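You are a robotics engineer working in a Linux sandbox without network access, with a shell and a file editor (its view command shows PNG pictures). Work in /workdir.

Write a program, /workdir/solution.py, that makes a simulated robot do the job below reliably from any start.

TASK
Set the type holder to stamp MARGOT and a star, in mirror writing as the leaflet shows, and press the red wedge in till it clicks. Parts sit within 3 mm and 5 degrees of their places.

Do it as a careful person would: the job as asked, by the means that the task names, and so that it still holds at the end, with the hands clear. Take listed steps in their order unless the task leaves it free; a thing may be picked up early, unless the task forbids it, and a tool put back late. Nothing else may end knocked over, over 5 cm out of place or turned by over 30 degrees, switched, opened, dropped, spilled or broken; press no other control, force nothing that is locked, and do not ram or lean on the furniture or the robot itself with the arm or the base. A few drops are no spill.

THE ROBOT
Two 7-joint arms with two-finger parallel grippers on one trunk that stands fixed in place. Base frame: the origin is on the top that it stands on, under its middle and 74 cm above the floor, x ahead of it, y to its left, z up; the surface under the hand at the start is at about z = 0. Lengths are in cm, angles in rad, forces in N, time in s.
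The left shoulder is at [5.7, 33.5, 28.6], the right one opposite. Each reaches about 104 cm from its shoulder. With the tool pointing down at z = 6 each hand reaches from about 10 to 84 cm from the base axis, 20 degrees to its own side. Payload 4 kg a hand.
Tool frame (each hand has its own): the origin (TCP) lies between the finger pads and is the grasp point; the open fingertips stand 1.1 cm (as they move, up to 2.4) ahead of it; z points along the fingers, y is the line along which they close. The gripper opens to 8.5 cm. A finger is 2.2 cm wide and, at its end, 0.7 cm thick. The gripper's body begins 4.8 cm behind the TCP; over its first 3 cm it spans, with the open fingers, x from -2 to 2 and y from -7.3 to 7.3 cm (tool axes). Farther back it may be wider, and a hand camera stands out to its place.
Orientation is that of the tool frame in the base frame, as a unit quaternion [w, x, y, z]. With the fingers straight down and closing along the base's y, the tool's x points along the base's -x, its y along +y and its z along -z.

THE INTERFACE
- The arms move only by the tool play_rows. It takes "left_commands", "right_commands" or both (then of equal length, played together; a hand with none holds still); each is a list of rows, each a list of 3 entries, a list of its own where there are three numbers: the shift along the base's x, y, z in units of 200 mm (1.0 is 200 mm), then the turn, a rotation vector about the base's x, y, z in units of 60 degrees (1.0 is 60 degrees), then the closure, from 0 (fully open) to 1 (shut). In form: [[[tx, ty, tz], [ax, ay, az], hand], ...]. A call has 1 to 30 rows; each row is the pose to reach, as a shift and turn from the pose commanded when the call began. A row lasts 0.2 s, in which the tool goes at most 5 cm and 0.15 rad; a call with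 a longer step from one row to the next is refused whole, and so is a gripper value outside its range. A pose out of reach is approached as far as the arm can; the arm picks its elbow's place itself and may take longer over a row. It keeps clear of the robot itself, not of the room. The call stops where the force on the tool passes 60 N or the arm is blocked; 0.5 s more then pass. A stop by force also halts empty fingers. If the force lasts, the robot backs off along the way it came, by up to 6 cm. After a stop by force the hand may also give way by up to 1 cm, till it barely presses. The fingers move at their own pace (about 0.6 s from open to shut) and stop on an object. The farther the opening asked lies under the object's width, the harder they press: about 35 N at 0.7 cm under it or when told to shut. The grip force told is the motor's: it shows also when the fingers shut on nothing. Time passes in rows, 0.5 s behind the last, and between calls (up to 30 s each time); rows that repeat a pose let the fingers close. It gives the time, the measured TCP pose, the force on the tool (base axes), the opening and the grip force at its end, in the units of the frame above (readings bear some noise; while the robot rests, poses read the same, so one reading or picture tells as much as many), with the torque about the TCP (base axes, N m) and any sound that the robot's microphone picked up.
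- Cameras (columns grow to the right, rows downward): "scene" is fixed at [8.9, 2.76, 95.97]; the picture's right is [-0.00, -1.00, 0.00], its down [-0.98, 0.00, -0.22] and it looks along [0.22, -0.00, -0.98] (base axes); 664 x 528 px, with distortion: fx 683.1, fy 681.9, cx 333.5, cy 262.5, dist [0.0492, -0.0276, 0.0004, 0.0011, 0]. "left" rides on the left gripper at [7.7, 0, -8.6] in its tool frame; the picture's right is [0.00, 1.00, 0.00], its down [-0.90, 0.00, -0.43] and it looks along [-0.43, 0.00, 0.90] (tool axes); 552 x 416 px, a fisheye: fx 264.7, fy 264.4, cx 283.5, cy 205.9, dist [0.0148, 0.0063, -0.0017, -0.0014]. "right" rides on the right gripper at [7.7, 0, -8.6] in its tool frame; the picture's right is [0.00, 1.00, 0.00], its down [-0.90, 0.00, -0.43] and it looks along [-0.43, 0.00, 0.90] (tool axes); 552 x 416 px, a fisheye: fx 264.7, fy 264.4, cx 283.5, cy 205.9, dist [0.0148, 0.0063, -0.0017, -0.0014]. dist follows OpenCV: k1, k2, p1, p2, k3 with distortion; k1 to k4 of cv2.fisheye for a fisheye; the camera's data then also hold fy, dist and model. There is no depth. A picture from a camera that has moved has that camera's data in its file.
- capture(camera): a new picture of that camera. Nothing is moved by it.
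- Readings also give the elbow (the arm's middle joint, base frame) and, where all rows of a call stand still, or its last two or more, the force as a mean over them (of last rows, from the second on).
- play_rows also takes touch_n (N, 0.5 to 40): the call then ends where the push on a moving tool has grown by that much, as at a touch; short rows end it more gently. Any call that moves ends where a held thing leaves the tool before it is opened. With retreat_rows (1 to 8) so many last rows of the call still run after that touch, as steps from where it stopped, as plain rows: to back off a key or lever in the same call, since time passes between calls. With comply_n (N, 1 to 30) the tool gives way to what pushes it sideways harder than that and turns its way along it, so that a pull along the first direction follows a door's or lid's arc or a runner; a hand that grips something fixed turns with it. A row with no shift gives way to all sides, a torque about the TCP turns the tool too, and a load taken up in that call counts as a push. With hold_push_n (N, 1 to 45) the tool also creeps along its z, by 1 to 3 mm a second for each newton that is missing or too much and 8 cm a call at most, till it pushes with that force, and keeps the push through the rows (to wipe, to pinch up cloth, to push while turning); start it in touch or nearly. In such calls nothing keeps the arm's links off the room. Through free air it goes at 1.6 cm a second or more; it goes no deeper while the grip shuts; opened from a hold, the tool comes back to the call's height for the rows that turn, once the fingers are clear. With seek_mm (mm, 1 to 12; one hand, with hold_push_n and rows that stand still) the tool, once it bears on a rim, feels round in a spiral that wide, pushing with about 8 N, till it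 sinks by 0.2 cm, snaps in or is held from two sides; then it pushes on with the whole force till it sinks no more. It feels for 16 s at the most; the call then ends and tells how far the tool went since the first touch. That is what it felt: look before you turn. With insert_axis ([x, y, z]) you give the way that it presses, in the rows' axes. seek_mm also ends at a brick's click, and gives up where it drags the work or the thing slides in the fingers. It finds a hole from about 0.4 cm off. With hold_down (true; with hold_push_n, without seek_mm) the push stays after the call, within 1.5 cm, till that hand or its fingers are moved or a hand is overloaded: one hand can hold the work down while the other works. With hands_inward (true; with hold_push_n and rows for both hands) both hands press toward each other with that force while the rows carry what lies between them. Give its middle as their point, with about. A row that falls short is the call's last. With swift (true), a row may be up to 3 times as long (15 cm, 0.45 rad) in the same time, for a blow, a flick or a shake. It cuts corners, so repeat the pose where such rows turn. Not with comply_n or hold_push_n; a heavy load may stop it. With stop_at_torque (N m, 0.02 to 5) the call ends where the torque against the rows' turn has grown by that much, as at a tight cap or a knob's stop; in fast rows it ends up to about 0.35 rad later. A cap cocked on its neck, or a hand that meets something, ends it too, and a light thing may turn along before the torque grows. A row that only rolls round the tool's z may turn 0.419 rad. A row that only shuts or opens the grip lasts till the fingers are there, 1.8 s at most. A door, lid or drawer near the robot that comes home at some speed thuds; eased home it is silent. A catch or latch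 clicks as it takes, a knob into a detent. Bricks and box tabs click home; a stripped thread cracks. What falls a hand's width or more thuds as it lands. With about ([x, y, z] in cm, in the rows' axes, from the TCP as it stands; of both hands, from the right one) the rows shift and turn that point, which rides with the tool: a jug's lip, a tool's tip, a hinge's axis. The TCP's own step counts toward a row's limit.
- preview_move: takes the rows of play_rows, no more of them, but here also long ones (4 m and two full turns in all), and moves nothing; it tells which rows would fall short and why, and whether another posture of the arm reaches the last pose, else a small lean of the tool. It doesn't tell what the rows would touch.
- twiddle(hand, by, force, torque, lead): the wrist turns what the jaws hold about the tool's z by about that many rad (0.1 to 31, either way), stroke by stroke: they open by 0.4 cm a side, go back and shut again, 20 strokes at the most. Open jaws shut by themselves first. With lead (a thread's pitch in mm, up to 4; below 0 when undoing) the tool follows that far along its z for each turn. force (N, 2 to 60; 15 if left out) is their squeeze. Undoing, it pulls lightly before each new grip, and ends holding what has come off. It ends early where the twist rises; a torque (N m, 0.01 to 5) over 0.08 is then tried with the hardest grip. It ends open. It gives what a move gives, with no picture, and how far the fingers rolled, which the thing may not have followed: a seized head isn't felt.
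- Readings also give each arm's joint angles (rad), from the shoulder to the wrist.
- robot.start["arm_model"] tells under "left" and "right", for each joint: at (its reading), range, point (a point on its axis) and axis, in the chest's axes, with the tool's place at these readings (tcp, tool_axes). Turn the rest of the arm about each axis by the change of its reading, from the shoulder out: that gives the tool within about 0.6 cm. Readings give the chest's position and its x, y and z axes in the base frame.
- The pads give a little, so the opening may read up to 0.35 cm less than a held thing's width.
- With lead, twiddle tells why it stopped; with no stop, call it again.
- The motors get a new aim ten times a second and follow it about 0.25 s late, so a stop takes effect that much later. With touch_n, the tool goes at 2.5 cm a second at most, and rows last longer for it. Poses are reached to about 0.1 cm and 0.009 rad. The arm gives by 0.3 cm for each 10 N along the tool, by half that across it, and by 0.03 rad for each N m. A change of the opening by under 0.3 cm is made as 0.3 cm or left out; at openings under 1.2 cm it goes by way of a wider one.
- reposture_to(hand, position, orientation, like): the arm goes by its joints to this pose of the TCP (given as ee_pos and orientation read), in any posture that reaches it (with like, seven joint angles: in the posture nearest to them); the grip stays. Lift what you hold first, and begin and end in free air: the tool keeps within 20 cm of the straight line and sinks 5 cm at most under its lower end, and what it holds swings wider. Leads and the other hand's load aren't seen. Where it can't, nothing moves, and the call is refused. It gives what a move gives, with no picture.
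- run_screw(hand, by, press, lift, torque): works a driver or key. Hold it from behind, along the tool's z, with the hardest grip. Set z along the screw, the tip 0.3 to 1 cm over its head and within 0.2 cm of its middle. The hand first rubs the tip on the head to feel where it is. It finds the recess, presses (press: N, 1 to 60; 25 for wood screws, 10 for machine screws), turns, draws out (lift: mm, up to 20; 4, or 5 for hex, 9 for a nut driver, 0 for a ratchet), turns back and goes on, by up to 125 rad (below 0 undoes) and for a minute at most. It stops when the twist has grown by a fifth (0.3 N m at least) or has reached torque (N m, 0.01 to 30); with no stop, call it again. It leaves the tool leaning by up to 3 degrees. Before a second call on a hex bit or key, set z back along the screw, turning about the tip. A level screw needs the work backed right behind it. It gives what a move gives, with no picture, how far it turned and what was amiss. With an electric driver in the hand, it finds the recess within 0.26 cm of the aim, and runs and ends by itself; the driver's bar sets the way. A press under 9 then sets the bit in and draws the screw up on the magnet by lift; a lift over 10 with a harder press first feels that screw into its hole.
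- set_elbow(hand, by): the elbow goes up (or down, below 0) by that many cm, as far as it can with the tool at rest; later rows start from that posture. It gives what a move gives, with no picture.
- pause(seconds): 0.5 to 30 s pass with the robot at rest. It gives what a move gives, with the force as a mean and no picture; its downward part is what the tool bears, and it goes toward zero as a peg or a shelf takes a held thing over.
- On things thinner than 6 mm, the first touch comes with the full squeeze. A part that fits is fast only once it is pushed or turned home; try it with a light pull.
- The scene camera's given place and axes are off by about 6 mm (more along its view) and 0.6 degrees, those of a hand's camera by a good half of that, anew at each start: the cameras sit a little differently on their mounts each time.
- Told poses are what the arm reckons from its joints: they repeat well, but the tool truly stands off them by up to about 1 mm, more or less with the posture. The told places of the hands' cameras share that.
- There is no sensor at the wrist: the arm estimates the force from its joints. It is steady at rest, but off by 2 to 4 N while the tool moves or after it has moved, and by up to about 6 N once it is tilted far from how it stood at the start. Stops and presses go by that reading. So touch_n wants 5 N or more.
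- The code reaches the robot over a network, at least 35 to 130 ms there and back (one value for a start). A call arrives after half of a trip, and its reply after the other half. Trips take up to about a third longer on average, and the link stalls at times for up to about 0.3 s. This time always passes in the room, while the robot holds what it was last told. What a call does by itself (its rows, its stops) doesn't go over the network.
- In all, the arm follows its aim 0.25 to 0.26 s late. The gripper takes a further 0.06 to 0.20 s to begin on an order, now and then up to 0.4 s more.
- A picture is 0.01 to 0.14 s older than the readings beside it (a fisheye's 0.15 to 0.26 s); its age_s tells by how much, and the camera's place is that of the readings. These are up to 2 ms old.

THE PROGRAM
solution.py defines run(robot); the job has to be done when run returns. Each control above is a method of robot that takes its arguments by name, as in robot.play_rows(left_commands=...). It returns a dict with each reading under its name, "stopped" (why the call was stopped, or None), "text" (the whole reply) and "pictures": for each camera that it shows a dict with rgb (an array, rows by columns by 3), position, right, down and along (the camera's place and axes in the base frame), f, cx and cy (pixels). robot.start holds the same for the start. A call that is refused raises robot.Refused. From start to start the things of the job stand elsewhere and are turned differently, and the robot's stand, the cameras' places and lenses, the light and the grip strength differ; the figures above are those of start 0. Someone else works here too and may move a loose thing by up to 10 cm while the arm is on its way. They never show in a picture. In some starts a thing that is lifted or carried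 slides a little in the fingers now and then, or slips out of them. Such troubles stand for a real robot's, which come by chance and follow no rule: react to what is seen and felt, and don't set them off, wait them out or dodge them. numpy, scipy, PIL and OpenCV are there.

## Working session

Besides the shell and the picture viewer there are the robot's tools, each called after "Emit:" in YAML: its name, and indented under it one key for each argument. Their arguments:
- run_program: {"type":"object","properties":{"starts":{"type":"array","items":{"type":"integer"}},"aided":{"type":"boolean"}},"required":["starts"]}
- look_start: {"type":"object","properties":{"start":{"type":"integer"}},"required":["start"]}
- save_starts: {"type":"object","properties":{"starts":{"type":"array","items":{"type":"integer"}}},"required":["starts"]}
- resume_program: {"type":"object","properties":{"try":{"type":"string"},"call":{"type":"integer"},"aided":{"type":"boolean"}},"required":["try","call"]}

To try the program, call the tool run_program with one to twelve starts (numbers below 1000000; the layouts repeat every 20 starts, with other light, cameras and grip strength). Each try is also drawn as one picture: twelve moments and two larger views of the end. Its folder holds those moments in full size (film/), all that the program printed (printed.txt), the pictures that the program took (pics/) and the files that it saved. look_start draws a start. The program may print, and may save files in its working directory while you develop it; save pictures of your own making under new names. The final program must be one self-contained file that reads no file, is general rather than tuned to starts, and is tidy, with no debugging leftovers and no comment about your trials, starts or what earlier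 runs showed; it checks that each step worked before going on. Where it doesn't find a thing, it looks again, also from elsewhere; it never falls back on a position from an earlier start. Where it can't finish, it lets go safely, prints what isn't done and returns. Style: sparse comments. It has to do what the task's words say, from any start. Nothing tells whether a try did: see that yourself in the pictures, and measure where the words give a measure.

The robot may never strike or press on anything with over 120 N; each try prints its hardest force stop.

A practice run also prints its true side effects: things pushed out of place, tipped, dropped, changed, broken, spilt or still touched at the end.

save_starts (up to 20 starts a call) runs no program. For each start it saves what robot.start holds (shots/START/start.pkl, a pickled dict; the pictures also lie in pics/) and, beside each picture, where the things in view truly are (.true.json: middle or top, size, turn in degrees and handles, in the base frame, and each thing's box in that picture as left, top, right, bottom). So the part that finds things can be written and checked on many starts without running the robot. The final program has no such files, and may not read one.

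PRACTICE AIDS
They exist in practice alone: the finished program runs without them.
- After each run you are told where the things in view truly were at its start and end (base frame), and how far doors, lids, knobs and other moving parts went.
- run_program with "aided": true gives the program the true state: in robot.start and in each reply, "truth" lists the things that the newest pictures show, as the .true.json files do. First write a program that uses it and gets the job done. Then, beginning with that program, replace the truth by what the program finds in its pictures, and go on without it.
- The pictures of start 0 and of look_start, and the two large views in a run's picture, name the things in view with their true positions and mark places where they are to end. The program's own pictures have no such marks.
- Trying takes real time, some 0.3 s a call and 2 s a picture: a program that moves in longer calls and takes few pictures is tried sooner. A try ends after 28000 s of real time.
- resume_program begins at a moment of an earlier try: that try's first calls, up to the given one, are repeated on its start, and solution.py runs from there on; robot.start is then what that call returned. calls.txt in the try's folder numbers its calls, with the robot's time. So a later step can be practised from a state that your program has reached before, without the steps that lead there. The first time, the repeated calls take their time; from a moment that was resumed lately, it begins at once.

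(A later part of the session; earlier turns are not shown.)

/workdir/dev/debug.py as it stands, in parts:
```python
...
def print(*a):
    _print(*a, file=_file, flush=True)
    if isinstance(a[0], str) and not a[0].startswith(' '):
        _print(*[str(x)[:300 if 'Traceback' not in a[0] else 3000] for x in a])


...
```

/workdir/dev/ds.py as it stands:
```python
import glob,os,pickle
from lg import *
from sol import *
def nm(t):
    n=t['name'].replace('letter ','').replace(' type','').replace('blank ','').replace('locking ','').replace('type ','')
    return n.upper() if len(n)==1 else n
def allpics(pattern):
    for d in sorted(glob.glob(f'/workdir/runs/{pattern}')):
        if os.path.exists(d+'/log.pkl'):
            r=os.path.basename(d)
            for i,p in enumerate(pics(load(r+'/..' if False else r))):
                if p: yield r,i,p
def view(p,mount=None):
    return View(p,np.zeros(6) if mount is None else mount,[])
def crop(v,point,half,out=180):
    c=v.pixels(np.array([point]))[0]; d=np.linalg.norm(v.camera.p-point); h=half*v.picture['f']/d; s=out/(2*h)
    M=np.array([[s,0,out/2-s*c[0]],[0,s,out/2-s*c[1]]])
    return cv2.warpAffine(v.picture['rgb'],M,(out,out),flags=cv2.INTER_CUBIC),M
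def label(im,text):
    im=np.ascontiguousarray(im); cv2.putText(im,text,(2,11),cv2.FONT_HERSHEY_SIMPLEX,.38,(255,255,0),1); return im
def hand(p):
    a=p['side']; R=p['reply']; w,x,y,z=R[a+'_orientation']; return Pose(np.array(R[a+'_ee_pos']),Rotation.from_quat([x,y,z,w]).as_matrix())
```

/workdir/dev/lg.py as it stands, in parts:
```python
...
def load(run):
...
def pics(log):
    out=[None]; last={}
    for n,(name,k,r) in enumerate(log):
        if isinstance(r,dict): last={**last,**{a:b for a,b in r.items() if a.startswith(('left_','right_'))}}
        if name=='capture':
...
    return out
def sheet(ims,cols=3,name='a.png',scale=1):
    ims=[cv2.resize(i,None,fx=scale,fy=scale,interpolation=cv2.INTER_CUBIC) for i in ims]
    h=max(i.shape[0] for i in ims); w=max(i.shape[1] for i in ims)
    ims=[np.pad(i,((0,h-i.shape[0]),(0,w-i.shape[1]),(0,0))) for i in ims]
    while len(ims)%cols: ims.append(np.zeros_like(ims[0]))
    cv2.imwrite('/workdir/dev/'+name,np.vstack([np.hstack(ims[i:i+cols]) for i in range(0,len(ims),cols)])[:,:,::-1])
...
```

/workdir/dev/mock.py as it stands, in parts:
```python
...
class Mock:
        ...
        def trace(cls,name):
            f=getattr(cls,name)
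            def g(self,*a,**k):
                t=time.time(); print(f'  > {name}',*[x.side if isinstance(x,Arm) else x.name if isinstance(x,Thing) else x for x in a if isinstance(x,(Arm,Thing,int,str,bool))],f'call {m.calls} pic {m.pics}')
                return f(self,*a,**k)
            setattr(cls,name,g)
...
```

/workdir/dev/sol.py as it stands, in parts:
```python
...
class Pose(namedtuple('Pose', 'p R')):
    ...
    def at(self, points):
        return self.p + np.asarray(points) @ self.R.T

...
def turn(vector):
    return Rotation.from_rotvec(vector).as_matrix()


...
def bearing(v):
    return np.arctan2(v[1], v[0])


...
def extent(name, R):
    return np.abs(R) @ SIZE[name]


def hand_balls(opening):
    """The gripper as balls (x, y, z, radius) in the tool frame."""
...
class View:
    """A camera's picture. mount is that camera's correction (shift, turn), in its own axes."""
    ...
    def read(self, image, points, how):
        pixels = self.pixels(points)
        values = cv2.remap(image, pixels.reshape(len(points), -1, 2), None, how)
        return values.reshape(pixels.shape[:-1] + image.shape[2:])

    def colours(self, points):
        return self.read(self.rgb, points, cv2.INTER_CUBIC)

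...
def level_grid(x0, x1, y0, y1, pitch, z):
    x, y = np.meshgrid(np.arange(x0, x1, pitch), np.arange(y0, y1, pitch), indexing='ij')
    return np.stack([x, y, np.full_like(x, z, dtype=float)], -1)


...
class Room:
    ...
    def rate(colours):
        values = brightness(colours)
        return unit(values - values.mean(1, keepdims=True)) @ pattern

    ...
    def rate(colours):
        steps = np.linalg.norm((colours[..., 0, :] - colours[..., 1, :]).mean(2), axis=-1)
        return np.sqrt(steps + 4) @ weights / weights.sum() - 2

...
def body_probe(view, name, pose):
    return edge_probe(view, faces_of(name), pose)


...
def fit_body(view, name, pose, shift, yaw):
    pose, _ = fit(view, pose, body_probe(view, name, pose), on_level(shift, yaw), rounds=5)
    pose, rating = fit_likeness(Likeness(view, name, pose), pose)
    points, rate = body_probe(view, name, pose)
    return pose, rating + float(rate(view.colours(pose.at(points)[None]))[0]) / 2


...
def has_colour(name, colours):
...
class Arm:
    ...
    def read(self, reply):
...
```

Emit:
run_program:
  starts: [121,122,123,124,125,127,129,131,132,133,136,139]
  aided: true

```text
start 121: the program ran to its end; ended at 462 s after 269 calls; force stops 0; side effects: none; picture: runs/015_start121/film.png
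truly, at the start (base frame, cm): type holder middle [32.9, -1.5, 1.0], turned 82.0 degrees; blank spacer middle [47.3, 15.2, 1.1], turned -74.0 degrees; star type middle [46.8, -24.5, 1.3], turned -160.0 degrees; letter t type middle [41.4, -3.9, 1.3], turned -78.0 degrees; letter o type middle [24.9, 7.2, 1.3], turned -33.0 degrees; letter g type middle [38.3, 25.8, 1.3], turned 21.0 degrees; letter r type middle [38.0, 32.7, 1.3], turned 160.0 degrees; letter a type middle [20.5, 8.9, 1.3], turned 27.0 degrees; letter m type middle [18.5, 18.8, 1.3], turned 30.0 degrees; blank spacer middle [39.0, -29.7, 1.1], turned 56.0 degrees; locking wedge middle [18.7, -14.6, 0.7], turned 121.0 degrees; letter l type middle [43.0, -15.5, 1.3], turned -90.0 degrees; name stamp leaflet middle [60.4, 0.5, 13.3], turned -90.0 degrees; letter k type middle [26.0, 26.5, 1.3], turned -90.0 degrees; brown leather ring middle [43.0, 47.9, 0.5], turned -90.0 degrees; cream leather ring middle [35.5, 47.9, 0.5], turned -90.0 degrees
truly, at the end (base frame, cm): type holder middle [32.9, -1.5, 1.0], turned 82.0 degrees; blank spacer middle [32.6, -4.2, 1.9], turned -98.0 degrees; star type middle [32.8, -2.5, 2.1], turned 82.0 degrees; letter t type middle [33.1, -0.7, 2.1], turned 82.0 degrees; letter o type middle [33.3, 1.0, 2.1], turned -98.0 degrees; letter g type middle [33.6, 2.9, 2.1], turned 82.0 degrees; letter r type middle [33.8, 4.5, 2.1], turned 82.0 degrees; letter a type middle [34.1, 6.3, 2.1], turned 82.0 degrees; letter m type middle [34.3, 8.4, 2.1], turned 82.0 degrees; blank spacer middle [34.6, 10.1, 1.9], turned 82.0 degrees; locking wedge middle [34.8, 11.6, 1.9], turned 82.0 degrees; letter k type middle [26.0, 26.5, 1.3], turned -90.0 degrees; brown leather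 ring middle [28.0, 47.9, 0.5], turned -90.0 degrees
wedge: there is no free way
The row is set and the wedge has clicked.
clock 462 calls 269 pics 49 real 981

start 122: the program ran to its end; ended at 353 s after 223 calls; force stops 0; side effects: none; picture: runs/015_start122/film.png
truly, at the start (base frame, cm): type holder middle [35.0, 5.8, 1.0], turned -90.0 degrees; blank spacer middle [36.4, 31.5, 1.1], turned 104.0 degrees; star type middle [23.4, -17.9, 1.3], turned 55.0 degrees; letter t type middle [26.9, -9.2, 1.3], turned -95.0 degrees; letter o type middle [29.5, 5.8, 1.3], turned -34.0 degrees; letter g type middle [26.3, 14.7, 1.3], turned -52.0 degrees; letter r type middle [42.8, 2.9, 1.3], turned -147.0 degrees; letter a type middle [20.9, -3.1, 1.3], turned -142.0 degrees; letter m type middle [42.1, 15.9, 1.3], turned -151.0 degrees; blank spacer middle [25.2, -28.8, 1.1], turned 75.0 degrees; locking wedge middle [26.3, -2.6, 0.7], turned 86.0 degrees; letter l type middle [43.0, -15.5, 1.3], turned -90.0 degrees; name stamp leaflet middle [59.4, -1.4, 13.3], turned -89.0 degrees; letter k type middle [26.0, 26.5, 1.3], turned -90.0 degrees; brown leather ring middle [43.0, 47.9, 0.5], turned -90.0 degrees; cream leather ring middle [35.5, 47.9, 0.5], turned -90.0 degrees
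truly, at the end (base frame, cm): type holder middle [35.1, 5.8, 1.0], turned -90.0 degrees; blank spacer middle [35.1, 8.6, 1.9], turned 90.0 degrees; star type middle [35.1, 6.9, 2.1], turned -90.0 degrees; letter t type middle [35.1, 5.0, 2.1], turned -90.0 degrees; letter o type middle [35.1, 3.3, 2.1], turned -90.0 degrees; letter g type middle [35.1, 1.4, 2.1], turned -90.0 degrees; letter r type middle [35.1, -0.3, 2.1], turned -90.0 degrees; letter a type middle [35.0, -2.0, 2.1], turned -90.0 degrees; letter m type middle [35.0, -4.1, 2.1], turned -90.0 degrees; blank spacer middle [35.0, -5.9, 1.9], turned 90.0 degrees; locking wedge middle [35.0, -7.4, 1.9], turned 90.0 degrees; letter k type middle [26.0, 26.5, 1.3], turned -90.0 degrees; brown leather ring middle [28.0, 47.9, 0.5], turned -90.0 degrees
The row is set and the wedge has clicked.
clock 353 calls 223 pics 46 real 851

start 123: the program ran to its end; ended at 518 s after 277 calls; force stops 0; side effects: none; picture: runs/015_start123/film.png
truly, at the start (base frame, cm): type holder middle [29.8, -7.8, 1.0], turned 82.0 degrees; blank spacer middle [25.1, 10.1, 1.1], turned -178.0 degrees; star type middle [26.5, -31.6, 1.3], turned -61.0 degrees; letter t type middle [53.7, 12.9, 1.3], turned -35.0 degrees; letter o type middle [21.4, -21.0, 1.3], turned -167.0 degrees; letter g type middle [17.3, 8.4, 1.3], turned 146.0 degrees; letter r type middle [15.1, -15.0, 1.3], turned -68.0 degrees; letter a type middle [46.3, -43.5, 1.3], turned 40.0 degrees; letter m type middle [41.2, 23.7, 1.3], turned 168.0 degrees; blank spacer middle [23.2, -5.1, 1.1], turned -154.0 degrees; locking wedge middle [17.3, -30.6, 0.7], turned 53.0 degrees; name stamp leaflet middle [57.5, -13.2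, 13.3], turned -88.0 degrees; letter l type middle [43.0, -25.5, 1.3], turned -90.0 degrees
truly, at the end (base frame, cm): type holder middle [29.8, -7.8, 1.0], turned 82.0 degrees; blank spacer middle [31.4, 3.8, 1.9], turned 82.0 degrees; star type middle [29.7, -8.8, 2.1], turned 82.0 degrees; letter t type middle [29.9, -7.0, 2.1], turned 82.0 degrees; letter o type middle [30.2, -5.3, 2.1], turned -98.0 degrees; letter g type middle [30.4, -3.4, 2.1], turned 82.0 degrees; letter r type middle [30.6, -1.7, 2.1], turned 82.0 degrees; letter a type middle [30.9, 0.0, 2.1], turned 82.0 degrees; letter m type middle [31.1, 2.1, 2.1], turned 82.0 degrees; blank spacer middle [29.4, -10.5, 1.9], turned -98.0 degrees; locking wedge middle [31.6, 5.3, 1.9], turned 82.0 degrees; brown leather ring middle [28.0, 37.9, 0.5], turned -90.0 degrees; brown leather ring middle [28.0, 44.7, 0.5], turned -90.0 degrees; cream leather ring middle [35.5, 37.9, 0.5], turned -90.0 degrees
The row is set and the wedge has clicked.
clock 518 calls 277 pics 50 real 1046

start 124: the program ran to its end; ended at 502 s after 267 calls; force stops 0; side effects: none; picture: runs/015_start124/film.png
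truly, at the start (base frame, cm): type holder middle [23.0, -16.9, 1.0], turned 97.0 degrees; blank spacer middle [34.2, -4.8, 1.1], turned -162.0 degrees; star type middle [26.7, -39.1, 1.3], turned -163.0 degrees; letter t type middle [5.0, -12.9, 1.3], turned -83.0 degrees; letter o type middle [17.4, -50.2, 1.3], turned -75.0 degrees; letter g type middle [19.0, 20.0, 1.3], turned -166.0 degrees; letter r type middle [12.0, -3.9, 1.3], turned -177.0 degrees; letter a type middle [16.9, -39.3, 1.3], turned -179.0 degrees; letter m type middle [44.1, 3.8, 1.3], turned -125.0 degrees; blank spacer middle [22.5, 2.0, 1.1], turned 8.0 degrees; locking wedge middle [4.1, -21.9, 0.7], turned 53.0 degrees; name stamp leaflet middle [48.6, -26.6, 13.3], turned -88.0 degrees; letter l type middle [33.0, -30.5, 1.3], turned -90.0 degrees; letter k type middle [16.0, 11.5, 1.3], turned -90.0 degrees
truly, at the end (base frame, cm): type holder middle [23.0, -16.9, 1.0], turned 97.0 degrees; blank spacer middle [21.7, -5.3, 1.9], turned -84.0 degrees; star type middle [23.1, -18.0, 2.1], turned 97.0 degrees; letter t type middle [22.9, -16.2, 2.1], turned 97.0 degrees; letter o type middle [22.7, -14.4, 2.1], turned 97.0 degrees; letter g type middle [22.5, -12.5, 2.1], turned 97.0 degrees; letter r type middle [22.3, -10.9, 2.1], turned 97.0 degrees; letter a type middle [22.1, -9.1, 2.1], turned 97.0 degrees; letter m type middle [21.9, -7.1, 2.1], turned 97.0 degrees; blank spacer middle [23.3, -19.7, 1.9], turned -83.0 degrees; locking wedge middle [21.5, -3.8, 1.9], turned 96.0 degrees; name stamp leaflet middle [48.6, -26.6, 13.3], turned -88.0 degrees; letter l type middle [33.0, -30.5, 1.3], turned -90.0 degrees; cream leather ring middle [25.5, 32.9, 0.5], turned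 -90.0 degrees; brown leather ring middle [33.0, 32.9, 0.5], turned -90.0 degrees; brown leather ring middle [18.0, 32.9, 0.5], turned -90.0 degrees
The row is set and the wedge has clicked.
clock 502 calls 267 pics 45 real 1021

start 125: the program ran to its end; ended at 531 s after 315 calls; force stops 0; side effects: none; picture: runs/015_start125/film.png
truly, at the start (base frame, cm): type holder middle [30.0, -4.2, 1.0], turned -90.0 degrees; blank spacer middle [38.8, -6.8, 1.1], turned -145.0 degrees; star type middle [30.8, -36.3, 1.3], turned 77.0 degrees; letter t type middle [19.2, 0.1, 1.3], turned 119.0 degrees; letter o type middle [24.0, -1.1, 1.3], turned -113.0 degrees; letter g type middle [17.7, -7.0, 1.3], turned 157.0 degrees; letter r type middle [38.8, 5.6, 1.3], turned 72.0 degrees; letter a type middle [13.2, -24.5, 1.3], turned 12.0 degrees; letter m type middle [29.7, 21.3, 1.3], turned -107.0 degrees; blank spacer middle [6.2, -14.4, 1.1], turned 140.0 degrees; locking wedge middle [35.5, -17.8, 0.7], turned 8.0 degrees; name stamp leaflet middle [55.5, -5.9, 13.3], turned -88.0 degrees; letter l type middle [38.0, -25.5, 1.3], turned -90.0 degrees; letter k type middle [21.0, 16.5, 1.3], turned -90.0 degrees
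truly, at the end (base frame, cm): type holder middle [30.0, -4.2, 1.0], turned -90.0 degrees; blank spacer middle [30.0, -1.4, 1.9], turned -90.0 degrees; star type middle [30.0, -3.1, 2.1], turned -90.0 degrees; letter t type middle [30.0, -5.0, 2.1], turned -90.0 degrees; letter o type middle [30.0, -6.7, 2.1], turned -90.0 degrees; letter g type middle [30.0, -8.6, 2.1], turned -90.0 degrees; letter r type middle [30.0, -10.3, 2.1], turned -90.0 degrees; letter a type middle [30.0, -12.0, 2.1], turned -90.0 degrees; letter m type middle [30.0, -14.1, 2.1], turned -90.0 degrees; blank spacer middle [30.0, -15.9, 1.9], turned 90.0 degrees; locking wedge middle [35.5, -17.8, 0.7], turned 8.0 degrees; cream leather ring middle [30.5, 37.9, 0.5], turned -90.0 degrees; brown leather ring middle [23.0, 37.9, 0.5], turned -90.0 degrees; black leather ring middle [30.5, 44.7, 0.5], turned -90.0 degrees; brown leather ring middle [23.0, 44.7, 0.5], turned -90.0 degrees; brown leather ring middle [38.0, 37.9, 0.5], turned -90.0 degrees
M: there is no room for the grasp
Not set: wedge (the wedge could not be set).
clock 531 calls 315 pics 95 real 1135

start 127: the program ran to its end; ended at 373 s after 222 calls; force stops 0; side effects: none; picture: runs/015_start127/film.png
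truly, at the start (base frame, cm): type holder middle [35.2, -1.8, 1.0], turned -151.0 degrees; blank spacer middle [41.1, 19.1, 1.1], turned 105.0 degrees; star type middle [34.3, -16.1, 1.3], turned -121.0 degrees; letter t type middle [22.6, 20.2, 1.3], turned -31.0 degrees; letter o type middle [16.5, 5.4, 1.3], turned 161.0 degrees; letter g type middle [35.1, 17.5, 1.3], turned -83.0 degrees; letter r type middle [28.0, 17.9, 1.3], turned -148.0 degrees; letter a type middle [23.0, -20.2, 1.3], turned 102.0 degrees; letter m type middle [47.0, 16.9, 1.3], turned 155.0 degrees; blank spacer middle [39.3, -24.9, 1.1], turned -58.0 degrees; locking wedge middle [36.4, -31.5, 0.7], turned 138.0 degrees; name stamp leaflet middle [61.2, -1.0, 13.3], turned -91.0 degrees; letter l type middle [43.0, -15.5, 1.3], turned -90.0 degrees; letter k type middle [26.0, 26.5, 1.3], turned -90.0 degrees; brown leather ring middle [43.0, 47.9, 0.5], turned -90.0 degrees; cream leather ring middle [35.5, 47.9, 0.5], turned -90.0 degrees
truly, at the end (base frame, cm): type holder middle [35.2, -1.8, 1.0], turned -151.0 degrees; blank spacer middle [37.6, -0.5, 1.9], turned 29.0 degrees; star type middle [36.1, -1.3, 2.1], turned -151.0 degrees; letter t type middle [34.5, -2.2, 2.1], turned -151.0 degrees; letter o type middle [33.0, -3.1, 2.1], turned -151.0 degrees; letter g type middle [31.4, -4.0, 2.1], turned -151.0 degrees; letter r type middle [29.9, -4.8, 2.1], turned -151.0 degrees; letter a type middle [28.4, -5.7, 2.1], turned -151.0 degrees; letter m type middle [26.6, -6.7, 2.1], turned -151.0 degrees; blank spacer middle [25.0, -7.5, 1.9], turned 29.0 degrees; locking wedge middle [23.7, -8.3, 1.9], turned -151.0 degrees; letter k type middle [26.0, 26.5, 1.3],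 turned -90.0 degrees; brown leather ring middle [28.0, 47.9, 0.5], turned -90.0 degrees
The row is set and the wedge has clicked.
clock 373 calls 222 pics 41 real 826

start 129: the program ran to its end; ended at 506 s after 304 calls; force stops 0; side effects: none; picture: runs/015_start129/film.png
truly, at the start (base frame, cm): type holder middle [45.3, -35.1, 1.0], turned 17.0 degrees; blank spacer middle [26.2, 7.1, 1.1], turned -112.0 degrees; star type middle [23.5, -3.3, 1.3], turned 111.0 degrees; letter t type middle [25.5, -8.2, 1.3], turned 6.0 degrees; letter o type middle [38.5, -14.4, 1.3], turned 140.0 degrees; letter g type middle [34.4, -6.1, 1.3], turned 0.0 degrees; letter r type middle [24.4, 17.1, 1.3], turned 82.0 degrees; letter a type middle [30.4, -1.1, 1.3], turned -83.0 degrees; letter m type middle [37.0, 1.5, 1.3], turned -24.0 degrees; blank spacer middle [41.5, -5.5, 1.1], turned 94.0 degrees; locking wedge middle [42.2, 10.0, 0.7], turned 146.0 degrees; name stamp leaflet middle [56.5, -1.7, 13.3], turned -87.0 degrees; letter l type middle [43.0, -20.5, 1.3], turned -90.0 degrees; letter k type middle [26.0, 21.5, 1.3], turned -90.0 degrees; brown leather ring middle [43.0, 42.9, 0.5], turned -90.0 degrees; cream leather ring middle [35.5, 42.9, 0.5], turned -90.0 degrees
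truly, at the end (base frame, cm): type holder middle [45.2, -35.1, 1.0], turned 17.0 degrees; blank spacer middle [56.4, -31.6, 1.9], turned 17.0 degrees; star type middle [44.2, -35.4, 2.1], turned 17.0 degrees; letter t type middle [46.0, -34.8, 2.1], turned 17.0 degrees; letter o type middle [47.6, -34.3, 2.1], turned 17.0 degrees; letter g type middle [49.4, -33.8, 2.1], turned 17.0 degrees; letter r type middle [51.0, -33.3, 2.1], turned 17.0 degrees; letter a type middle [52.7, -32.7, 2.1], turned 17.0 degrees; letter m type middle [54.7, -32.1, 2.1], turned 17.0 degrees; blank spacer middle [42.6, -35.9, 1.9], turned 17.0 degrees; locking wedge middle [57.8, -31.1, 1.9], turned 18.0 degrees; brown leather ring middle [28.0, 42.9, 0.5], turned -90.0 degrees; cream leather ring middle [35.5, 42.9, 0.5], turned -90.0 degrees
spacer: stopped in row 2 (right hand): the arm was blocked (upper arm on something outside); the commanded pose is now the measured one
spacer: stopped in row 3 (right hand): the arm was blocked (upper arm on something outside); the commanded pose is now the measured one
spacer: stopped in row 3 (right hand): the arm was blocked (upper arm on something outside); the commanded pose is now the measured one
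spacer: stopped in row 1 (right hand): the arm was blocked (upper arm on something outside); the commanded pose is now the measured one
wedge: it found no way there; nothing moved
The row is set and the wedge has clicked.
clock 506 calls 304 pics 48 real 1047

start 131: the program ran to its end; ended at 434 s after 261 calls; force stops 0; side effects: none; picture: runs/015_start131/film.png
truly, at the start (base frame, cm): type holder middle [21.5, 3.3, 1.0], turned 135.0 degrees; blank spacer middle [31.0, 24.7, 1.1], turned -113.0 degrees; star type middle [24.0, -25.4, 1.3], turned 104.0 degrees; letter t type middle [24.6, 20.5, 1.3], turned 90.0 degrees; letter o type middle [34.0, -23.9, 1.3], turned -152.0 degrees; letter g type middle [4.2, 7.2, 1.3], turned 150.0 degrees; letter r type middle [23.7, 32.0, 1.3], turned -117.0 degrees; letter a type middle [38.5, -11.3, 1.3], turned 102.0 degrees; letter m type middle [36.8, 21.0, 1.3], turned 177.0 degrees; blank spacer middle [15.3, -22.8, 1.1], turned 119.0 degrees; locking wedge middle [40.6, 10.3, 0.7], turned 150.0 degrees; name stamp leaflet middle [55.8, 2.2, 13.3], turned -89.0 degrees; letter l type middle [38.0, -15.5, 1.3], turned -90.0 degrees; brown leather ring middle [38.0, 47.9, 0.5], turned -90.0 degrees; cream leather ring middle [30.5, 47.9, 0.5], turned -90.0 degrees; letter k type middle [21.0, 26.5, 1.3], turned -90.0 degrees
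truly, at the end (base frame, cm): type holder middle [21.5, 3.3, 1.0], turned 135.0 degrees; blank spacer middle [23.4, 1.4, 1.9], turned 135.0 degrees; star type middle [22.3, 2.6, 2.1], turned 135.0 degrees; letter t type middle [20.9, 3.9, 2.1], turned 135.0 degrees; letter o type middle [19.7, 5.1, 2.1], turned -45.0 degrees; letter g type middle [18.4, 6.5, 2.1], turned 135.0 degrees; letter r type middle [17.2, 7.7, 2.1], turned 135.0 degrees; letter a type middle [16.0, 8.9, 2.1], turned 135.0 degrees; letter m type middle [14.5, 10.4, 2.1], turned 135.0 degrees; blank spacer middle [13.3, 11.7, 1.9], turned 134.0 degrees; locking wedge middle [12.2, 12.7, 1.9], turned 134.0 degrees; letter k type middle [21.0, 26.5, 1.3], turned -90.0 degrees; cream leather ring middle [30.5, 47.9, 0.5], turned -90.0 degrees; brown leather ring middle [23.0, 47.9, 0.5], turned -90.0 degrees
spacer: there is no room for the grasp
spacer: the jaws found 1.43 cm instead of 2.20
The row is set and the wedge has clicked.
clock 434 calls 261 pics 48 real 914

start 132: the program ran to its end; ended at 386 s after 249 calls; force stops 0; side effects: none; picture: runs/015_start132/film.png
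truly, at the start (base frame, cm): type holder middle [28.3, -0.6, 1.0], turned 172.0 degrees; blank spacer middle [47.8, 1.1, 1.1], turned 149.0 degrees; star type middle [37.6, 6.5, 1.3], turned 162.0 degrees; letter t type middle [23.2, 9.1, 1.3], turned 62.0 degrees; letter o type middle [35.1, -9.7, 1.3], turned -86.0 degrees; letter g type middle [44.3, 30.1, 1.3], turned -2.0 degrees; letter r type middle [33.5, -15.4, 1.3], turned -119.0 degrees; letter a type middle [16.4, -18.2, 1.3], turned 90.0 degrees; letter m type middle [34.1, 16.8, 1.3], turned 171.0 degrees; blank spacer middle [35.8, -21.8, 1.1], turned 40.0 degrees; locking wedge middle [46.8, -6.5, 0.7], turned -87.0 degrees; letter l type middle [43.0, -15.5, 1.3], turned -90.0 degrees; name stamp leaflet middle [60.8, -1.1, 13.3], turned -90.0 degrees; letter k type middle [26.0, 26.5, 1.3], turned -90.0 degrees
truly, at the end (base frame, cm): type holder middle [28.3, -0.6, 1.0], turned 172.0 degrees; blank spacer middle [31.1, -0.9, 1.9], turned 172.0 degrees; star type middle [29.4, -0.7, 2.1], turned 172.0 degrees; letter t type middle [27.6, -0.4, 2.1], turned 172.0 degrees; letter o type middle [25.8, -0.2, 2.1], turned 172.0 degrees; letter g type middle [24.0, 0.1, 2.1], turned 172.0 degrees; letter r type middle [22.3, 0.3, 2.1], turned 172.0 degrees; letter a type middle [20.6, 0.5, 2.1], turned 172.0 degrees; letter m type middle [18.5, 0.9, 2.1], turned 172.0 degrees; blank spacer middle [16.8, 1.1, 1.9], turned -8.0 degrees; locking wedge middle [15.3, 1.3, 1.9], turned 172.0 degrees; letter k type middle [26.0, 26.5, 1.3], turned -90.0 degrees; brown leather ring middle [28.0, 47.9, 0.5], turned -90.0 degrees
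G: the part has slipped
G: the part has slipped
G: stopped in row 3 (left hand): the held thing left the tool; the commanded pose is now the measured one
The row is set and the wedge has clicked.
clock 386 calls 249 pics 43 real 886

start 133: the program ran to its end; ended at 349 s after 209 calls; force stops 0; side effects: none; picture: runs/015_start133/film.png
truly, at the start (base frame, cm): type holder middle [34.6, -0.6, 1.0], turned 86.0 degrees; blank spacer middle [22.3, 10.0, 1.1], turned -173.0 degrees; star type middle [28.0, -0.1, 1.3], turned -180.0 degrees; letter t type middle [28.3, 16.1, 1.3], turned -15.0 degrees; letter o type middle [33.8, -24.8, 1.3], turned -34.0 degrees; letter g type middle [27.4, -8.7, 1.3], turned -2.0 degrees; letter r type middle [21.3, -6.6, 1.3], turned -157.0 degrees; letter a type middle [41.0, 2.7, 1.3], turned 35.0 degrees; letter m type middle [52.4, 17.2, 1.3], turned -129.0 degrees; blank spacer middle [41.4, -3.4, 1.1], turned -156.0 degrees; locking wedge middle [12.5, 3.1, 0.7], turned -94.0 degrees; name stamp leaflet middle [59.1, -15.1, 13.3], turned -96.0 degrees; letter l type middle [43.0, -20.5, 1.3], turned -90.0 degrees; letter k type middle [26.0, 21.5, 1.3], turned -90.0 degrees; brown leather ring middle [43.0, 42.9, 0.5], turned -90.0 degrees; cream leather ring middle [35.5, 42.9, 0.5], turned -90.0 degrees
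truly, at the end (base frame, cm): type holder middle [34.6, -0.6, 1.0], turned 86.0 degrees; blank spacer middle [35.4, 11.2, 1.9], turned -94.0 degrees; star type middle [34.5, -1.7, 2.1], turned 86.0 degrees; letter t type middle [34.7, 0.1, 2.1], turned 86.0 degrees; letter o type middle [34.8, 1.9, 2.1], turned -94.0 degrees; letter g type middle [34.9, 3.8, 2.1], turned 86.0 degrees; letter r type middle [35.0, 5.4, 2.1], turned 86.0 degrees; letter a type middle [35.2, 7.2, 2.1], turned 86.0 degrees; letter m type middle [35.3, 9.3, 2.1], turned 85.0 degrees; blank spacer middle [34.4, -3.4, 1.9], turned -94.0 degrees; locking wedge middle [35.5, 12.5, 1.9], turned -95.0 degrees; brown leather ring middle [28.0, 42.9, 0.5], turned -90.0 degrees; cream leather ring middle [35.5, 42.9, 0.5], turned -90.0 degrees
wedge: the part has slipped
The row is set and the wedge has clicked.
clock 349 calls 209 pics 41 real 777

start 136: the program ran to its end; ended at 515 s after 250 calls; force stops 0; side effects: none; picture: runs/015_start136/film.png
truly, at the start (base frame, cm): type holder middle [33.1, 2.7, 1.0], turned -83.0 degrees; blank spacer middle [26.3, 8.9, 1.1], turned 18.0 degrees; star type middle [30.4, -22.1, 1.3], turned 19.0 degrees; letter t type middle [7.0, 19.0, 1.3], turned -134.0 degrees; letter o type middle [18.7, -19.2, 1.3], turned -51.0 degrees; letter g type middle [17.6, -2.6, 1.3], turned 81.0 degrees; letter r type middle [23.0, 17.7, 1.3], turned -53.0 degrees; letter a type middle [19.7, -28.0, 1.3], turned -179.0 degrees; letter m type middle [32.6, 20.7, 1.3], turned -6.0 degrees; blank spacer middle [25.3, -1.9, 1.1], turned 124.0 degrees; locking wedge middle [42.1, -1.4, 0.7], turned -84.0 degrees; letter l type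 middle [38.0, -15.5, 1.3], turned -90.0 degrees; name stamp leaflet middle [56.1, -1.0, 13.3], turned -90.0 degrees; letter k type middle [21.0, 26.5, 1.3], turned -90.0 degrees
truly, at the end (base frame, cm): type holder middle [33.1, 2.7, 1.0], turned -83.0 degrees; blank spacer middle [32.7, 5.5, 1.9], turned 97.0 degrees; star type middle [33.0, 3.8, 2.1], turned -83.0 degrees; letter t type middle [4.6, 21.1, 1.1], turned -134.0 degrees; letter o type middle [18.7, -19.2, 1.3], turned -51.0 degrees; letter g type middle [17.6, -2.6, 1.3], turned 81.0 degrees; letter r type middle [23.0, 17.7, 1.3], turned -53.0 degrees; letter a type middle [19.7, -28.0, 1.3], turned -179.0 degrees; letter m type middle [32.6, 20.7, 1.3], turned -6.0 degrees; blank spacer middle [25.3, -1.9, 1.1], turned 124.0 degrees; locking wedge middle [42.1, -1.4, 0.7], turned -84.0 degrees; letter k type middle [21.0, 26.5, 1.3], turned -90.0 degrees; cream leather ring middle [30.5, 47.9, 0.5], turned -90.0 degrees; brown leather ring middle [23.0, 47.9, 0.5], turned -90.0 degrees
T: stopped in row 3 (right hand): the held thing left the tool; the commanded pose is now the measured one
Not set: T, O, G, R, A, M, spacer, wedge (the T could not be set).
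clock 515 calls 250 pics 109 real 1067

start 139: the program ran to its end; ended at 347 s after 220 calls; force stops 0; side effects: none; picture: runs/015_start139/film.png
truly, at the start (base frame, cm): type holder middle [13.9, -9.7, 1.0], turned 1.0 degrees; blank spacer middle [34.8, -4.7, 1.1], turned 38.0 degrees; star type middle [40.7, -27.6, 1.3], turned 34.0 degrees; letter t type middle [41.6, 14.6, 1.3], turned -28.0 degrees; letter o type middle [24.8, 1.0, 1.3], turned -4.0 degrees; letter g type middle [38.8, 25.3, 1.3], turned 94.0 degrees; letter r type middle [39.3, 5.5, 1.3], turned -65.0 degrees; letter a type middle [29.8, 1.0, 1.3], turned 71.0 degrees; letter m type middle [35.8, -9.7, 1.3], turned 161.0 degrees; blank spacer middle [41.6, -10.0, 1.1], turned 64.0 degrees; locking wedge middle [28.2, -21.5, 0.7], turned 16.0 degrees; name stamp leaflet middle [56.0, -0.2, 13.3], turned -90.0 degrees; letter l type middle [38.0, -15.5, 1.3], turned -90.0 degrees
truly, at the end (base frame, cm): type holder middle [13.9, -9.8, 1.0], turned 1.0 degrees; blank spacer middle [11.1, -9.8, 1.9], turned 1.0 degrees; star type middle [12.8, -9.8, 2.1], turned 1.0 degrees; letter t type middle [14.6, -9.8, 2.1], turned 1.0 degrees; letter o type middle [16.4, -9.8, 2.1], turned 1.0 degrees; letter g type middle [18.3, -9.7, 2.1], turned 1.0 degrees; letter r type middle [20.0, -9.7, 2.1], turned 1.0 degrees; letter a type middle [21.7, -9.7, 2.1], turned 1.0 degrees; letter m type middle [23.8, -9.7, 2.1], turned 1.0 degrees; blank spacer middle [25.6, -9.6, 1.9], turned 1.0 degrees; locking wedge middle [27.0, -9.6, 1.9], turned 1.0 degrees; letter k type middle [21.0, 26.5, 1.3], turned -90.0 degrees; cream leather ring middle [30.5, 47.9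, 0.5], turned -90.0 degrees
The row is set and the wedge has clicked.
clock 347 calls 220 pics 40 real 804
```

```bash
cd /workdir/runs; ls 015_start125; T=$(find 015_start125 -name trace.txt); grep -n "in_place.* 8 \|in_place 8" $T | cut -c1-80; awk '/in_place 8/{f=1} f' $T | head -14 | cut -c1-260; echo; T=$(find 015_start136 -name trace.txt); awk '/in_place 1/{f=1} f' $T | head -30 | cut -c1-260
```

```text
calls.txt
film
film.png
log.pkl
pics
printed.txt
solution.py
trace.txt
97:  354s [194-195] p36 in_place 8 -> True  holder err [-0.03  0.01] 0.0 M(13.25
  354s [194-195] p36 in_place 8 -> True  holder err [-0.03  0.01] 0.0 M(13.25, -0.0, 2.1)0/0 spacer(15.05, -0.0, 1.9)-180/0 
  355s [196-197] p37 inspect left wedge@[ 35.51 -17.73   0.7 ]/8 lying r9.32 -> True  truth wedge d[0.01 0.07 0.  ] yaw 8.0 tilt 90 
  355s [195-197] p37 study wedge@[ 35.51 -17.73   0.7 ]/8 lying r9.32 -> None  truth wedge d[0.01 0.07 0.  ] yaw 8.0 tilt 90 
  355s [197-197] p37 choose wedge@[ 35.51 -17.73   0.7 ]/8 lying r9.32 9 -> (left [ 33.9  -17.96   2.84] [2.14 0.   1.63] [23.  -9.   1.1])  
  366s [199-200] p38 inspect left wedge@[ 35.51 -17.73   0.7 ]/8 lying r9.32 -> False  truth wedge d[0.01 0.07 0.  ] yaw 8.0 tilt 90 
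  368s [200-202] p39 look_from [ 35.51 -17.73   0.7 ] 27 -> left  
  368s [200-202] p39 search . -> None  L K wedge missing set() 
  370s [203-204] p40 inspect left wedge@[ 35.46 -17.7    0.7 ]/8 lying r9.22 -> True  truth wedge d[-0.04  0.1   0.  ] yaw 8.0 tilt 90 
  370s [202-204] p40 study wedge@[ 35.46 -17.7    0.7 ]/8 lying r9.22 -> None  truth wedge d[-0.04  0.1   0.  ] yaw 8.0 tilt 90 
  370s [204-204] p40 choose wedge@[ 35.46 -17.7    0.7 ]/8 lying r9.22 9 -> (left [ 33.85 -17.94   2.84] [2.14 0.   1.63] [23.  -9.   1.1])  
  374s [205-206] p41 inspect left wedge@[ 35.46 -17.7    0.7 ]/8 lying r9.22 -> False  truth wedge d[-0.04  0.1   0.  ] yaw 8.0 tilt 90 
  376s [206-208] p42 look_from [ 35.46 -17.7    0.7 ] 27 -> left  
  376s [206-208] p42 search . -> None  L K wedge missing set() 
  378s [209-210] p43 inspect left wedge@[ 35.48 -17.71   0.7 ]/8 lying r9.12 -> True  truth wedge d[-0.02  0.09  0.  ] yaw 8.0 tilt 90 

  76s [42-43] p10 in_place 1 -> True  holder err [0.05 0.11] -0.2 spacer(0.52, -0.06, 1.9)-180/0 star(2.25, 0.03, 2.1)0/0 
  76s [43-43] p10 choose T@[ 7.64 18.87  1.25]/-134 r0.86 2 -> (right [ 7.25 18.48  3.72] [0.55 0.   2.47] None)  
  80s [43-44] p10 park left -> None  
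  82s [43-46] p11 look_from [ 25.   -12.49   0.  ] 27 -> right  
  89s [46-48] p12 look_from [ 25.   -12.49   0.  ] 24 . . -> right  
  89s [43-48] p12 calibrate right -> None  mount [-0.01 -0.03  0.66] [-0.04 -0.07 -0.19] 
  89s [48-48] p12 choose T@[ 7.64 18.87  1.25]/-134 r0.86 2 -> (right [ 7.25 18.48  3.72] [0.55 0.   2.47] None)  
  99s [50-51] p13 inspect right T@[ 7.05 19.07  1.25]/-134 r0.97 -> True  truth T d[ 0.05  0.07 -0.05] yaw -134.0 tilt 0 
      [55] play_rows right stop=stopped in row 3 (right hand): the held thing left the tool; the commanded pose is now the measured one heard=None at [6.65, 18.7, 8.14] F [-0.9, -0.9, -0.9] open 1.43 
  106s [51-55] p13 grab right T@[ 7.05 19.07  1.25]/-134 r0.97 [ 6.66 18.68  3.72] !! stopped in row 3 (right hand): the held thing left the tool; the commanded pose is now the measured one
T: stopped in row 3 (right hand): the held thing left the tool; the commanded pose is now the measured one
  112s [57-59] p14 look_from [ 6.65 18.7   8.14] 27 -> right  
  112s [57-59] p14 search . -> None  M R spacer wedge L G O A K T missing set() 
  115s [60-61] p15 inspect right T@[ 4.63 21.04  1.1 ]/46 lying r5.95 -> True  truth T d[ 0.03 -0.06  0.  ] yaw -134.0 tilt 90 
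  124s [61-65] p17 find_face T [ 4.63 21.04  1.1 ] -> [ 4.62 21.04  1.1 ]  
  124s [59-65] p17 study T@[ 4.62 21.04  1.1 ]/-131 lying r5.95 -> None  truth T d[ 0.02 -0.06  0.  ] yaw -134.0 tilt 90 
  124s [65-65] p17 choose T@[ 4.62 21.04  1.1 ]/-131 lying r5.95 2 -> (right [ 4.21 20.59  3.13] [ 0.61  2.03 -0.  ] [20.  12.   1.1])  
  130s [66-67] p18 inspect right T@[ 4.62 21.04  1.1 ]/-131 lying r5.95 -> False  truth T d[ 0.02 -0.06  0.  ] yaw -134.0 tilt 90 
  134s [67-69] p19 look_from [ 4.62 21.04  1.1 ] 27 -> right  
  134s [67-69] p19 search . -> None  M R spacer wedge L G O A K T missing set() 
  136s [70-71] p20 inspect right T@[ 4.67 21.02  1.1 ]/46 lying r5.73 -> True  truth T d[ 0.07 -0.08  0.  ] yaw -134.0 tilt 90 
  144s [71-75] p22 find_face T [ 4.67 21.02  1.1 ] -> [ 4.66 21.07  1.1 ]  
  144s [69-75] p22 study T@[ 4.66 21.07  1.1 ]/-132 lying r5.73 -> None  truth T d[ 0.06 -0.03  0.  ] yaw -134.0 tilt 90 
  144s [75-75] p22 choose T@[ 4.66 21.07  1.1 ]/-132 lying r5.73 2 -> (right [ 4.25 20.61  3.13] [0.61 2.03 0.  ] [20.  12.   1.1])  
  151s [76-77] p23 inspect right T@[ 4.66 21.07  1.1 ]/-132 lying r5.73 -> False  truth T d[ 0.06 -0.03  0.  ] yaw -134.0 tilt 90 
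  155s [77-79] p24 look_from [ 4.66 21.07  1.1 ] 27 -> right  
  155s [77-79] p24 search . -> None  M R spacer wedge L G O A K T missing set() 
  157s [80-81] p25 inspect right T@[ 4.63 21.04  1.1 ]/46 lying r5.84 -> True  truth T d[ 0.03 -0.06  0.  ] yaw -134.0 tilt 90 
  165s [81-85] p27 find_face T [ 4.63 21.04  1.1 ] -> [ 4.68 21.08  1.1 ]  
  165s [79-85] p27 study T@[ 4.68 21.08  1.1 ]/-132 lying r5.84 -> None  truth T d[ 0.08 -0.02  0.  ] yaw -134.0 tilt 90 
```

```bash
cd /workdir/runs; T=$(find 015_start132 -name trace.txt); awk '/in_place 3/{f=1} f; /in_place 4/{exit}' $T | cut -c1-240; echo;  T=$(find 015_start133 -name trace.txt); awk '/in_place 8/{f=1} f' $T | cut -c1-240
```

```text
  135s [82-83] p15 in_place 3 -> True  holder err [ 0.09 -0.07] -0.1 T(4.07, -0.1, 2.1)0/0 O(5.88, -0.05, 2.1)0/0 
  135s [83-83] p15 choose G@[44.48 29.7   1.25]/-1 r0.85 4 -> (left [44.83 29.7   3.72] [0.35 0.   2.47] None)  
  141s [84-85] p16 inspect left G@[44.26 30.17  1.25]/-2 r0.99 -> True  truth G d[-0.04  0.07 -0.05] yaw -2.0 tilt 0 
  146s [85-89] p16 grab left G@[44.26 30.17  1.25]/-2 r0.99 [44.61 30.16  3.72] -> None  
      [90] play_rows left stop=stopped in row 4 (left hand): the held thing left the tool; the commanded pose is now the measured one heard=None at [41.43, 25.75, 8.25] F [1.1, 0.0, 0.5] open 1.39 
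G: the part has slipped
  151s [92-94] p17 look_from [41.43 25.75  8.25] 27 -> left  
  151s [92-94] p17 search . -> None  M K wedge L R spacer A G missing set() 
  151s [94-94] p17 choose G@[43.01 29.04  1.25]/-15 r0.98 4 -> (left [43.35 28.96  3.72] [0.35 0.   2.47] None)  
  154s [95-96] p18 inspect left G@[43.04 29.05  1.25]/-15 r0.99 -> True  truth G d[ 0.04  0.05 -0.05] yaw -15.0 tilt 0 
  159s [96-100] p18 grab left G@[43.04 29.05  1.25]/-15 r0.99 [43.38 28.96  3.72] -> None  
      [101] play_rows left stop=stopped in row 17 (left hand): the held thing left the tool; the commanded pose is now the measured one heard=None at [28.01, 7.44, 8.7] F [1.1, 0.5, 0.0] open 1.35 
G: the part has slipped
  166s [103-105] p19 look_from [28.01  7.44  8.7 ] 27 -> left  
  166s [103-105] p19 search . -> None  M K wedge L R spacer A G missing set() 
  166s [105-105] p19 choose G@[29.91  9.96  1.25]/-131 r0.99 4 -> (left [29.68  9.69  3.72] [0.35 0.   2.47] None)  
  169s [106-107] p20 inspect left G@[29.92  9.94  1.25]/-131 r0.99 -> True  truth G d[-0.08  0.04 -0.05] yaw -131.0 tilt 0 
      [111] play_rows left stop=stopped in row 3 (left hand): the held thing left the tool; the commanded pose is now the measured one heard=None at [29.64, 9.62, 8.11] F [1.2, -1.0, 1.0] open 1.39 
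  175s [107-111] p20 grab left G@[29.92  9.94  1.25]/-131 r0.99 [29.69  9.67  3.72] !! stopped in row 3 (left hand): the held thing left the tool; the commanded pose is now the measured one
G: stopped in row 3 (left hand): the held thing left the tool; the commanded pose is now the measured one
  179s [113-115] p21 look_from [29.64  9.62  8.11] 27 -> left  
  179s [113-115] p21 search . -> None  M K wedge L R spacer A G missing set() 
  179s [115-115] p21 choose G@[29.83  9.95  1.25]/-132 r0.99 4 -> (left [29.59  9.69  3.72] [0.35 0.   2.47] None)  
  185s [116-117] p22 inspect left G@[29.91  9.95  1.25]/-131 r0.99 -> True  truth G d[ 0.01  0.05 -0.05] yaw -131.0 tilt 0 
  191s [117-121] p22 grab left G@[29.91  9.95  1.25]/-131 r0.99 [29.68  9.69  3.72] -> None  
  194s [123-123] p23 track_holder . -> True  holder err [ 0.03 -0.1 ] -0.0 
  194s [123-123] p23 measure_held left . G [0.35 0.   2.47] -> ([ 0.3  -0.    2.47] [-0.77 -0.    0.  ])  
  200s [123-126] p23 lower_into left [22.99  0.25  4.52] (0.30 0.03) -> 0.03  
  204s [129-130] p24 in_place 4 -> True  holder err [ 0.02 -0.08] -0.1 O(5.88, -0.05, 2.1)0/0 G(7.8, -0.08, 2.1)0/0 

  269s [165-166] p32 in_place 8 -> True  holder err [0.01 0.12] -0.2 M(13.27, -0.01, 2.1)-1/0 spacer(15.18, 0.03, 1.9)-180/0 
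  271s [167-168] p33 inspect left wedge@[12.41  3.14  0.7 ]/-94 lying r7.11 -> True  truth wedge d[-0.09  0.04  0.  ] yaw -94.0 tilt 90 
  271s [166-168] p33 study wedge@[12.41  3.14  0.7 ]/-94 lying r7.11 -> None  truth wedge d[-0.09  0.04  0.  ] yaw -94.0 tilt 90 
  271s [168-168] p33 choose wedge@[12.41  3.14  0.7 ]/-94 lying r7.11 9 -> (right [12.53  4.77  2.84] [-2.14  0.    1.63] [12.41  3.14  1.1 ])  
  278s [168-169] p33 park left -> None  
      [170] reposture_to right stop=None heard=None at [42.08, 0.51, 18.33] F [0.8, 0.2, 2.6] open 3.35 
  282s [168-172] p34 look_from [34.4   0.45  0.  ] 27 -> right  
      [173] reposture_to right stop=None heard=None at [26.7, 0.48, 15.42] F [1.5, -0.4, 1.6] open 3.35 
  291s [172-175] p35 look_from [34.4   0.45  0.  ] 24 . . -> right  
  291s [168-175] p35 calibrate right -> None  mount [ 0.23 -0.37  0.1 ] [ 0.28  0.11 -0.17] 
  291s [175-175] p35 choose wedge@[12.41  3.14  0.7 ]/-94 lying r7.11 9 -> (right [12.53  4.77  2.84] [-2.14  0.    1.63] [12.41  3.14  1.1 ])  
      [176] reposture_to right stop=None heard=None at [12.73, 7.49, 14.99] F [3.3, -0.6, 3.7] open 3.35 
  299s [177-178] p36 inspect right wedge@[12.45  3.04  0.7 ]/-95 lying r7.11 -> True  truth wedge d[-0.05 -0.06  0.  ] yaw -94.0 tilt 90 
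  304s [178-182] p36 grab right wedge@[12.45  3.04  0.7 ]/-89 lying r7.11 [12.58  4.67  2.84] -> None  
      [184] reposture_to right stop=stopped (right hand): the held thing left the tool; the commanded pose is now the measured one heard=thud at [17.01, 2.68, 14.44] F [2.7, -0.5, 0.8] open 1.87 
  314s [182-184] p36 put_down right [12.41  3.14  1.1 ] !! the part has slipped
wedge: the part has slipped
  318s [186-188] p37 look_from [17.01  2.68 14.44] 27 -> right  
  318s [186-188] p37 search . -> None  K L wedge missing set() 
  318s [188-188] p37 choose wedge@[12.72  5.22  1.1 ]/-10 r8.58 9 -> (right [12.72  5.22  3.72] [0.   0.   2.62] None)  
  322s [189-190] p38 inspect right wedge@[12.81  5.22  1.1 ]/-10 r8.13 -> True  truth wedge d[-0.09  0.02  0.  ] yaw -11.0 tilt 0 
  327s [190-195] p39 grab right wedge@[12.81  5.22  1.1 ]/170 r8.13 [12.81  5.22  3.72] -> None  
  330s [197-197] p40 track_holder . -> True  holder err [-0.06  0.16] -0.7 
  330s [197-197] p40 measure_held right . wedge [ 0.08 -0.    2.62] -> ([-0.08  0.02  2.62] [0. 0. 0.])  
  336s [197-200] p40 lower_into right [35.53 12.53  4.52] (0.06 0.04) -> 0.08  
      [202] play_rows right stop=None heard=snap at [35.52, 12.56, 4.45] F [-4.6, -6.6, 19.9] open 2.81 
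  340s [200-203] p40 press right [35.53 12.53  4.52] -> True  
  343s [205-206] p41 in_place 9 -> True  holder err [0.  0.1] -0.2 spacer(15.18, 0.03, 1.9)-180/0 wedge(16.48, 0.02, 1.9)179/0 
The row is set and the wedge has clicked.
      [208] reposture_to right stop=None heard=None at [26.97, -36.98, 43.99] F [1.0, -0.8, 1.6] open 3.41 
  349s [206-209] p41 park right -> None  
clock 349 calls 209 pics 41 real 777
```

```bash
cd /workdir/dev; cat lg.py; cat > t28.py <<'EOF'
from ds import *
import re
ims=[]
for d in sorted(glob.glob('/workdir/runs/015*/trace.txt')):
    r=d.split('/')[-2]; P=pics(load(r)); n=0
    for m in re.finditer(r' p(\d+) inspect \w+ (\w+)@\[ *([-\d.]+) +([-\d.]+) +([-\d.]+) *\]/(-?\d+) lying \S+ -> (\w+)',open(d).read()):
        i=int(m[1]); p=P[i]; H=hand(p); a=p['side']
        if H.R[2,2]<-.98 or n>1: continue
        n+=1
        B=hand_balls(p['reply'][a+'_opening']); v=View(p,np.zeros(6),np.c_[H.at(B[:,:3]),B[:,3]])
        name=m[2]; c=np.array([float(m[k]) for k in (3,4,5)]); yaw=np.radians(float(m[6]))
        best=None
        for R in ([turn(bearing(np.cross(H.R[:,1],Z))*Z)@turn(s*np.pi/2*Y)@turn(k*np.pi/2*Z) for s in (1,-1) for k in (0,1)]):
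            if abs(extent(name,R)[2]/2-c[2])>.05: continue
            pose,rt=fit_body(v,name,Pose(c,R),.2,.08); pts,rate=body_probe(v,name,pose); e=rate(v.colours(pose.at(pts)[None]))[0]
            top=pose.p+extent(name,pose.R)[2]/2*Z; col=v.colours(top+level_grid(-.3,.4,-.3,.4,.15,0)).mean((0,1))
            if best is None or rt>best[0]: best=(rt,e,col,pose)
        print(r[-3:],i,name,m[7],f'{best[0]:.1f} edge {best[1]:.1f}',best[2].round(),has_colour(name,best[2]))
        ims.append(label(crop(v,c,3.3,200)[0],f'{r[-3:]} p{i} {m[7]} {best[0]:.1f}'))
sheet(ims,8)
EOF
python3 t28.py
```

```text
import pickle,cv2,numpy as np,sys,glob
def load(run):
    return pickle.load(open(sorted(glob.glob(f'/workdir/runs/{run}*/log.pkl'),key=len)[0],'rb'))
def pics(log):
    out=[None]; last={}
    for n,(name,k,r) in enumerate(log):
        if isinstance(r,dict): last={**last,**{a:b for a,b in r.items() if a.startswith(('left_','right_'))}}
        if name=='capture':
            a=k['camera']; p=dict(r['pictures'][a]); p['rgb']=cv2.imdecode(p['rgb'],1); p['reply']={**last,**r}; p['side']=a; p['n']=n; out.append(p)
    return out
def sheet(ims,cols=3,name='a.png',scale=1):
    ims=[cv2.resize(i,None,fx=scale,fy=scale,interpolation=cv2.INTER_CUBIC) for i in ims]
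    h=max(i.shape[0] for i in ims); w=max(i.shape[1] for i in ims)
    ims=[np.pad(i,((0,h-i.shape[0]),(0,w-i.shape[1]),(0,0))) for i in ims]
    while len(ims)%cols: ims.append(np.zeros_like(ims[0]))
    cv2.imwrite('/workdir/dev/'+name,np.vstack([np.hstack(ims[i:i+cols]) for i in range(0,len(ims),cols)])[:,:,::-1])
def mid(p,w=90,top=40,bot=130):
    x,y=int(p['cx']),int(p['cy']); return p['rgb'][max(y-top,0):y+bot,x-w:x+w]
if __name__=='__main__':
    P=pics(load(sys.argv[1])); z=sys.argv[2]=='z'
    ks=list(map(int,sys.argv[2+z:]))
    sheet([mid(P[k]) if z else P[k]['rgb'] for k in ks],3,scale=3 if z else 1)
121 41 wedge False 0.7 edge 0.9 [145. 114.  71.] False
121 44 wedge True 6.6 edge 5.0 [155.  78.  72.] True
122 40 wedge True 7.8 edge 5.4 [181.  83.  72.] True
122 41 wedge True 7.9 edge 3.6 [138.  48.  39.] True
123 44 wedge True 6.2 edge 3.2 [153.  52.  42.] True
123 46 wedge True 7.2 edge 5.7 [204. 140. 127.] True
124 39 wedge True 2.8 edge 1.8 [145.  41.  31.] True
124 41 wedge True 6.5 edge 3.3 [127.  42.  34.] True
125 38 wedge False 5.8 edge 4.0 [133.  42.  33.] True
125 41 wedge False 5.4 edge 3.9 [125.  40.  31.] True
127 37 wedge True 6.8 edge 4.9 [148.  58.  52.] True
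129 39 wedge True 7.5 edge 5.2 [170.  78.  71.] True
129 43 wedge True 7.5 edge 6.4 [215.  86.  72.] True
131 44 wedge True 6.8 edge 4.8 [142.  86.  87.] True
132 39 wedge True 7.7 edge 3.8 [121.  40.  31.] True
133 36 wedge True 7.3 edge 4.0 [133.  43.  35.] True
136 18 T False 0.8 edge 1.1 [142. 108.  41.] True
136 23 T False 0.5 edge 1.4 [130.  98.  37.] True
139 36 wedge True 7.9 edge 3.7 [112.  40.  30.] True
```

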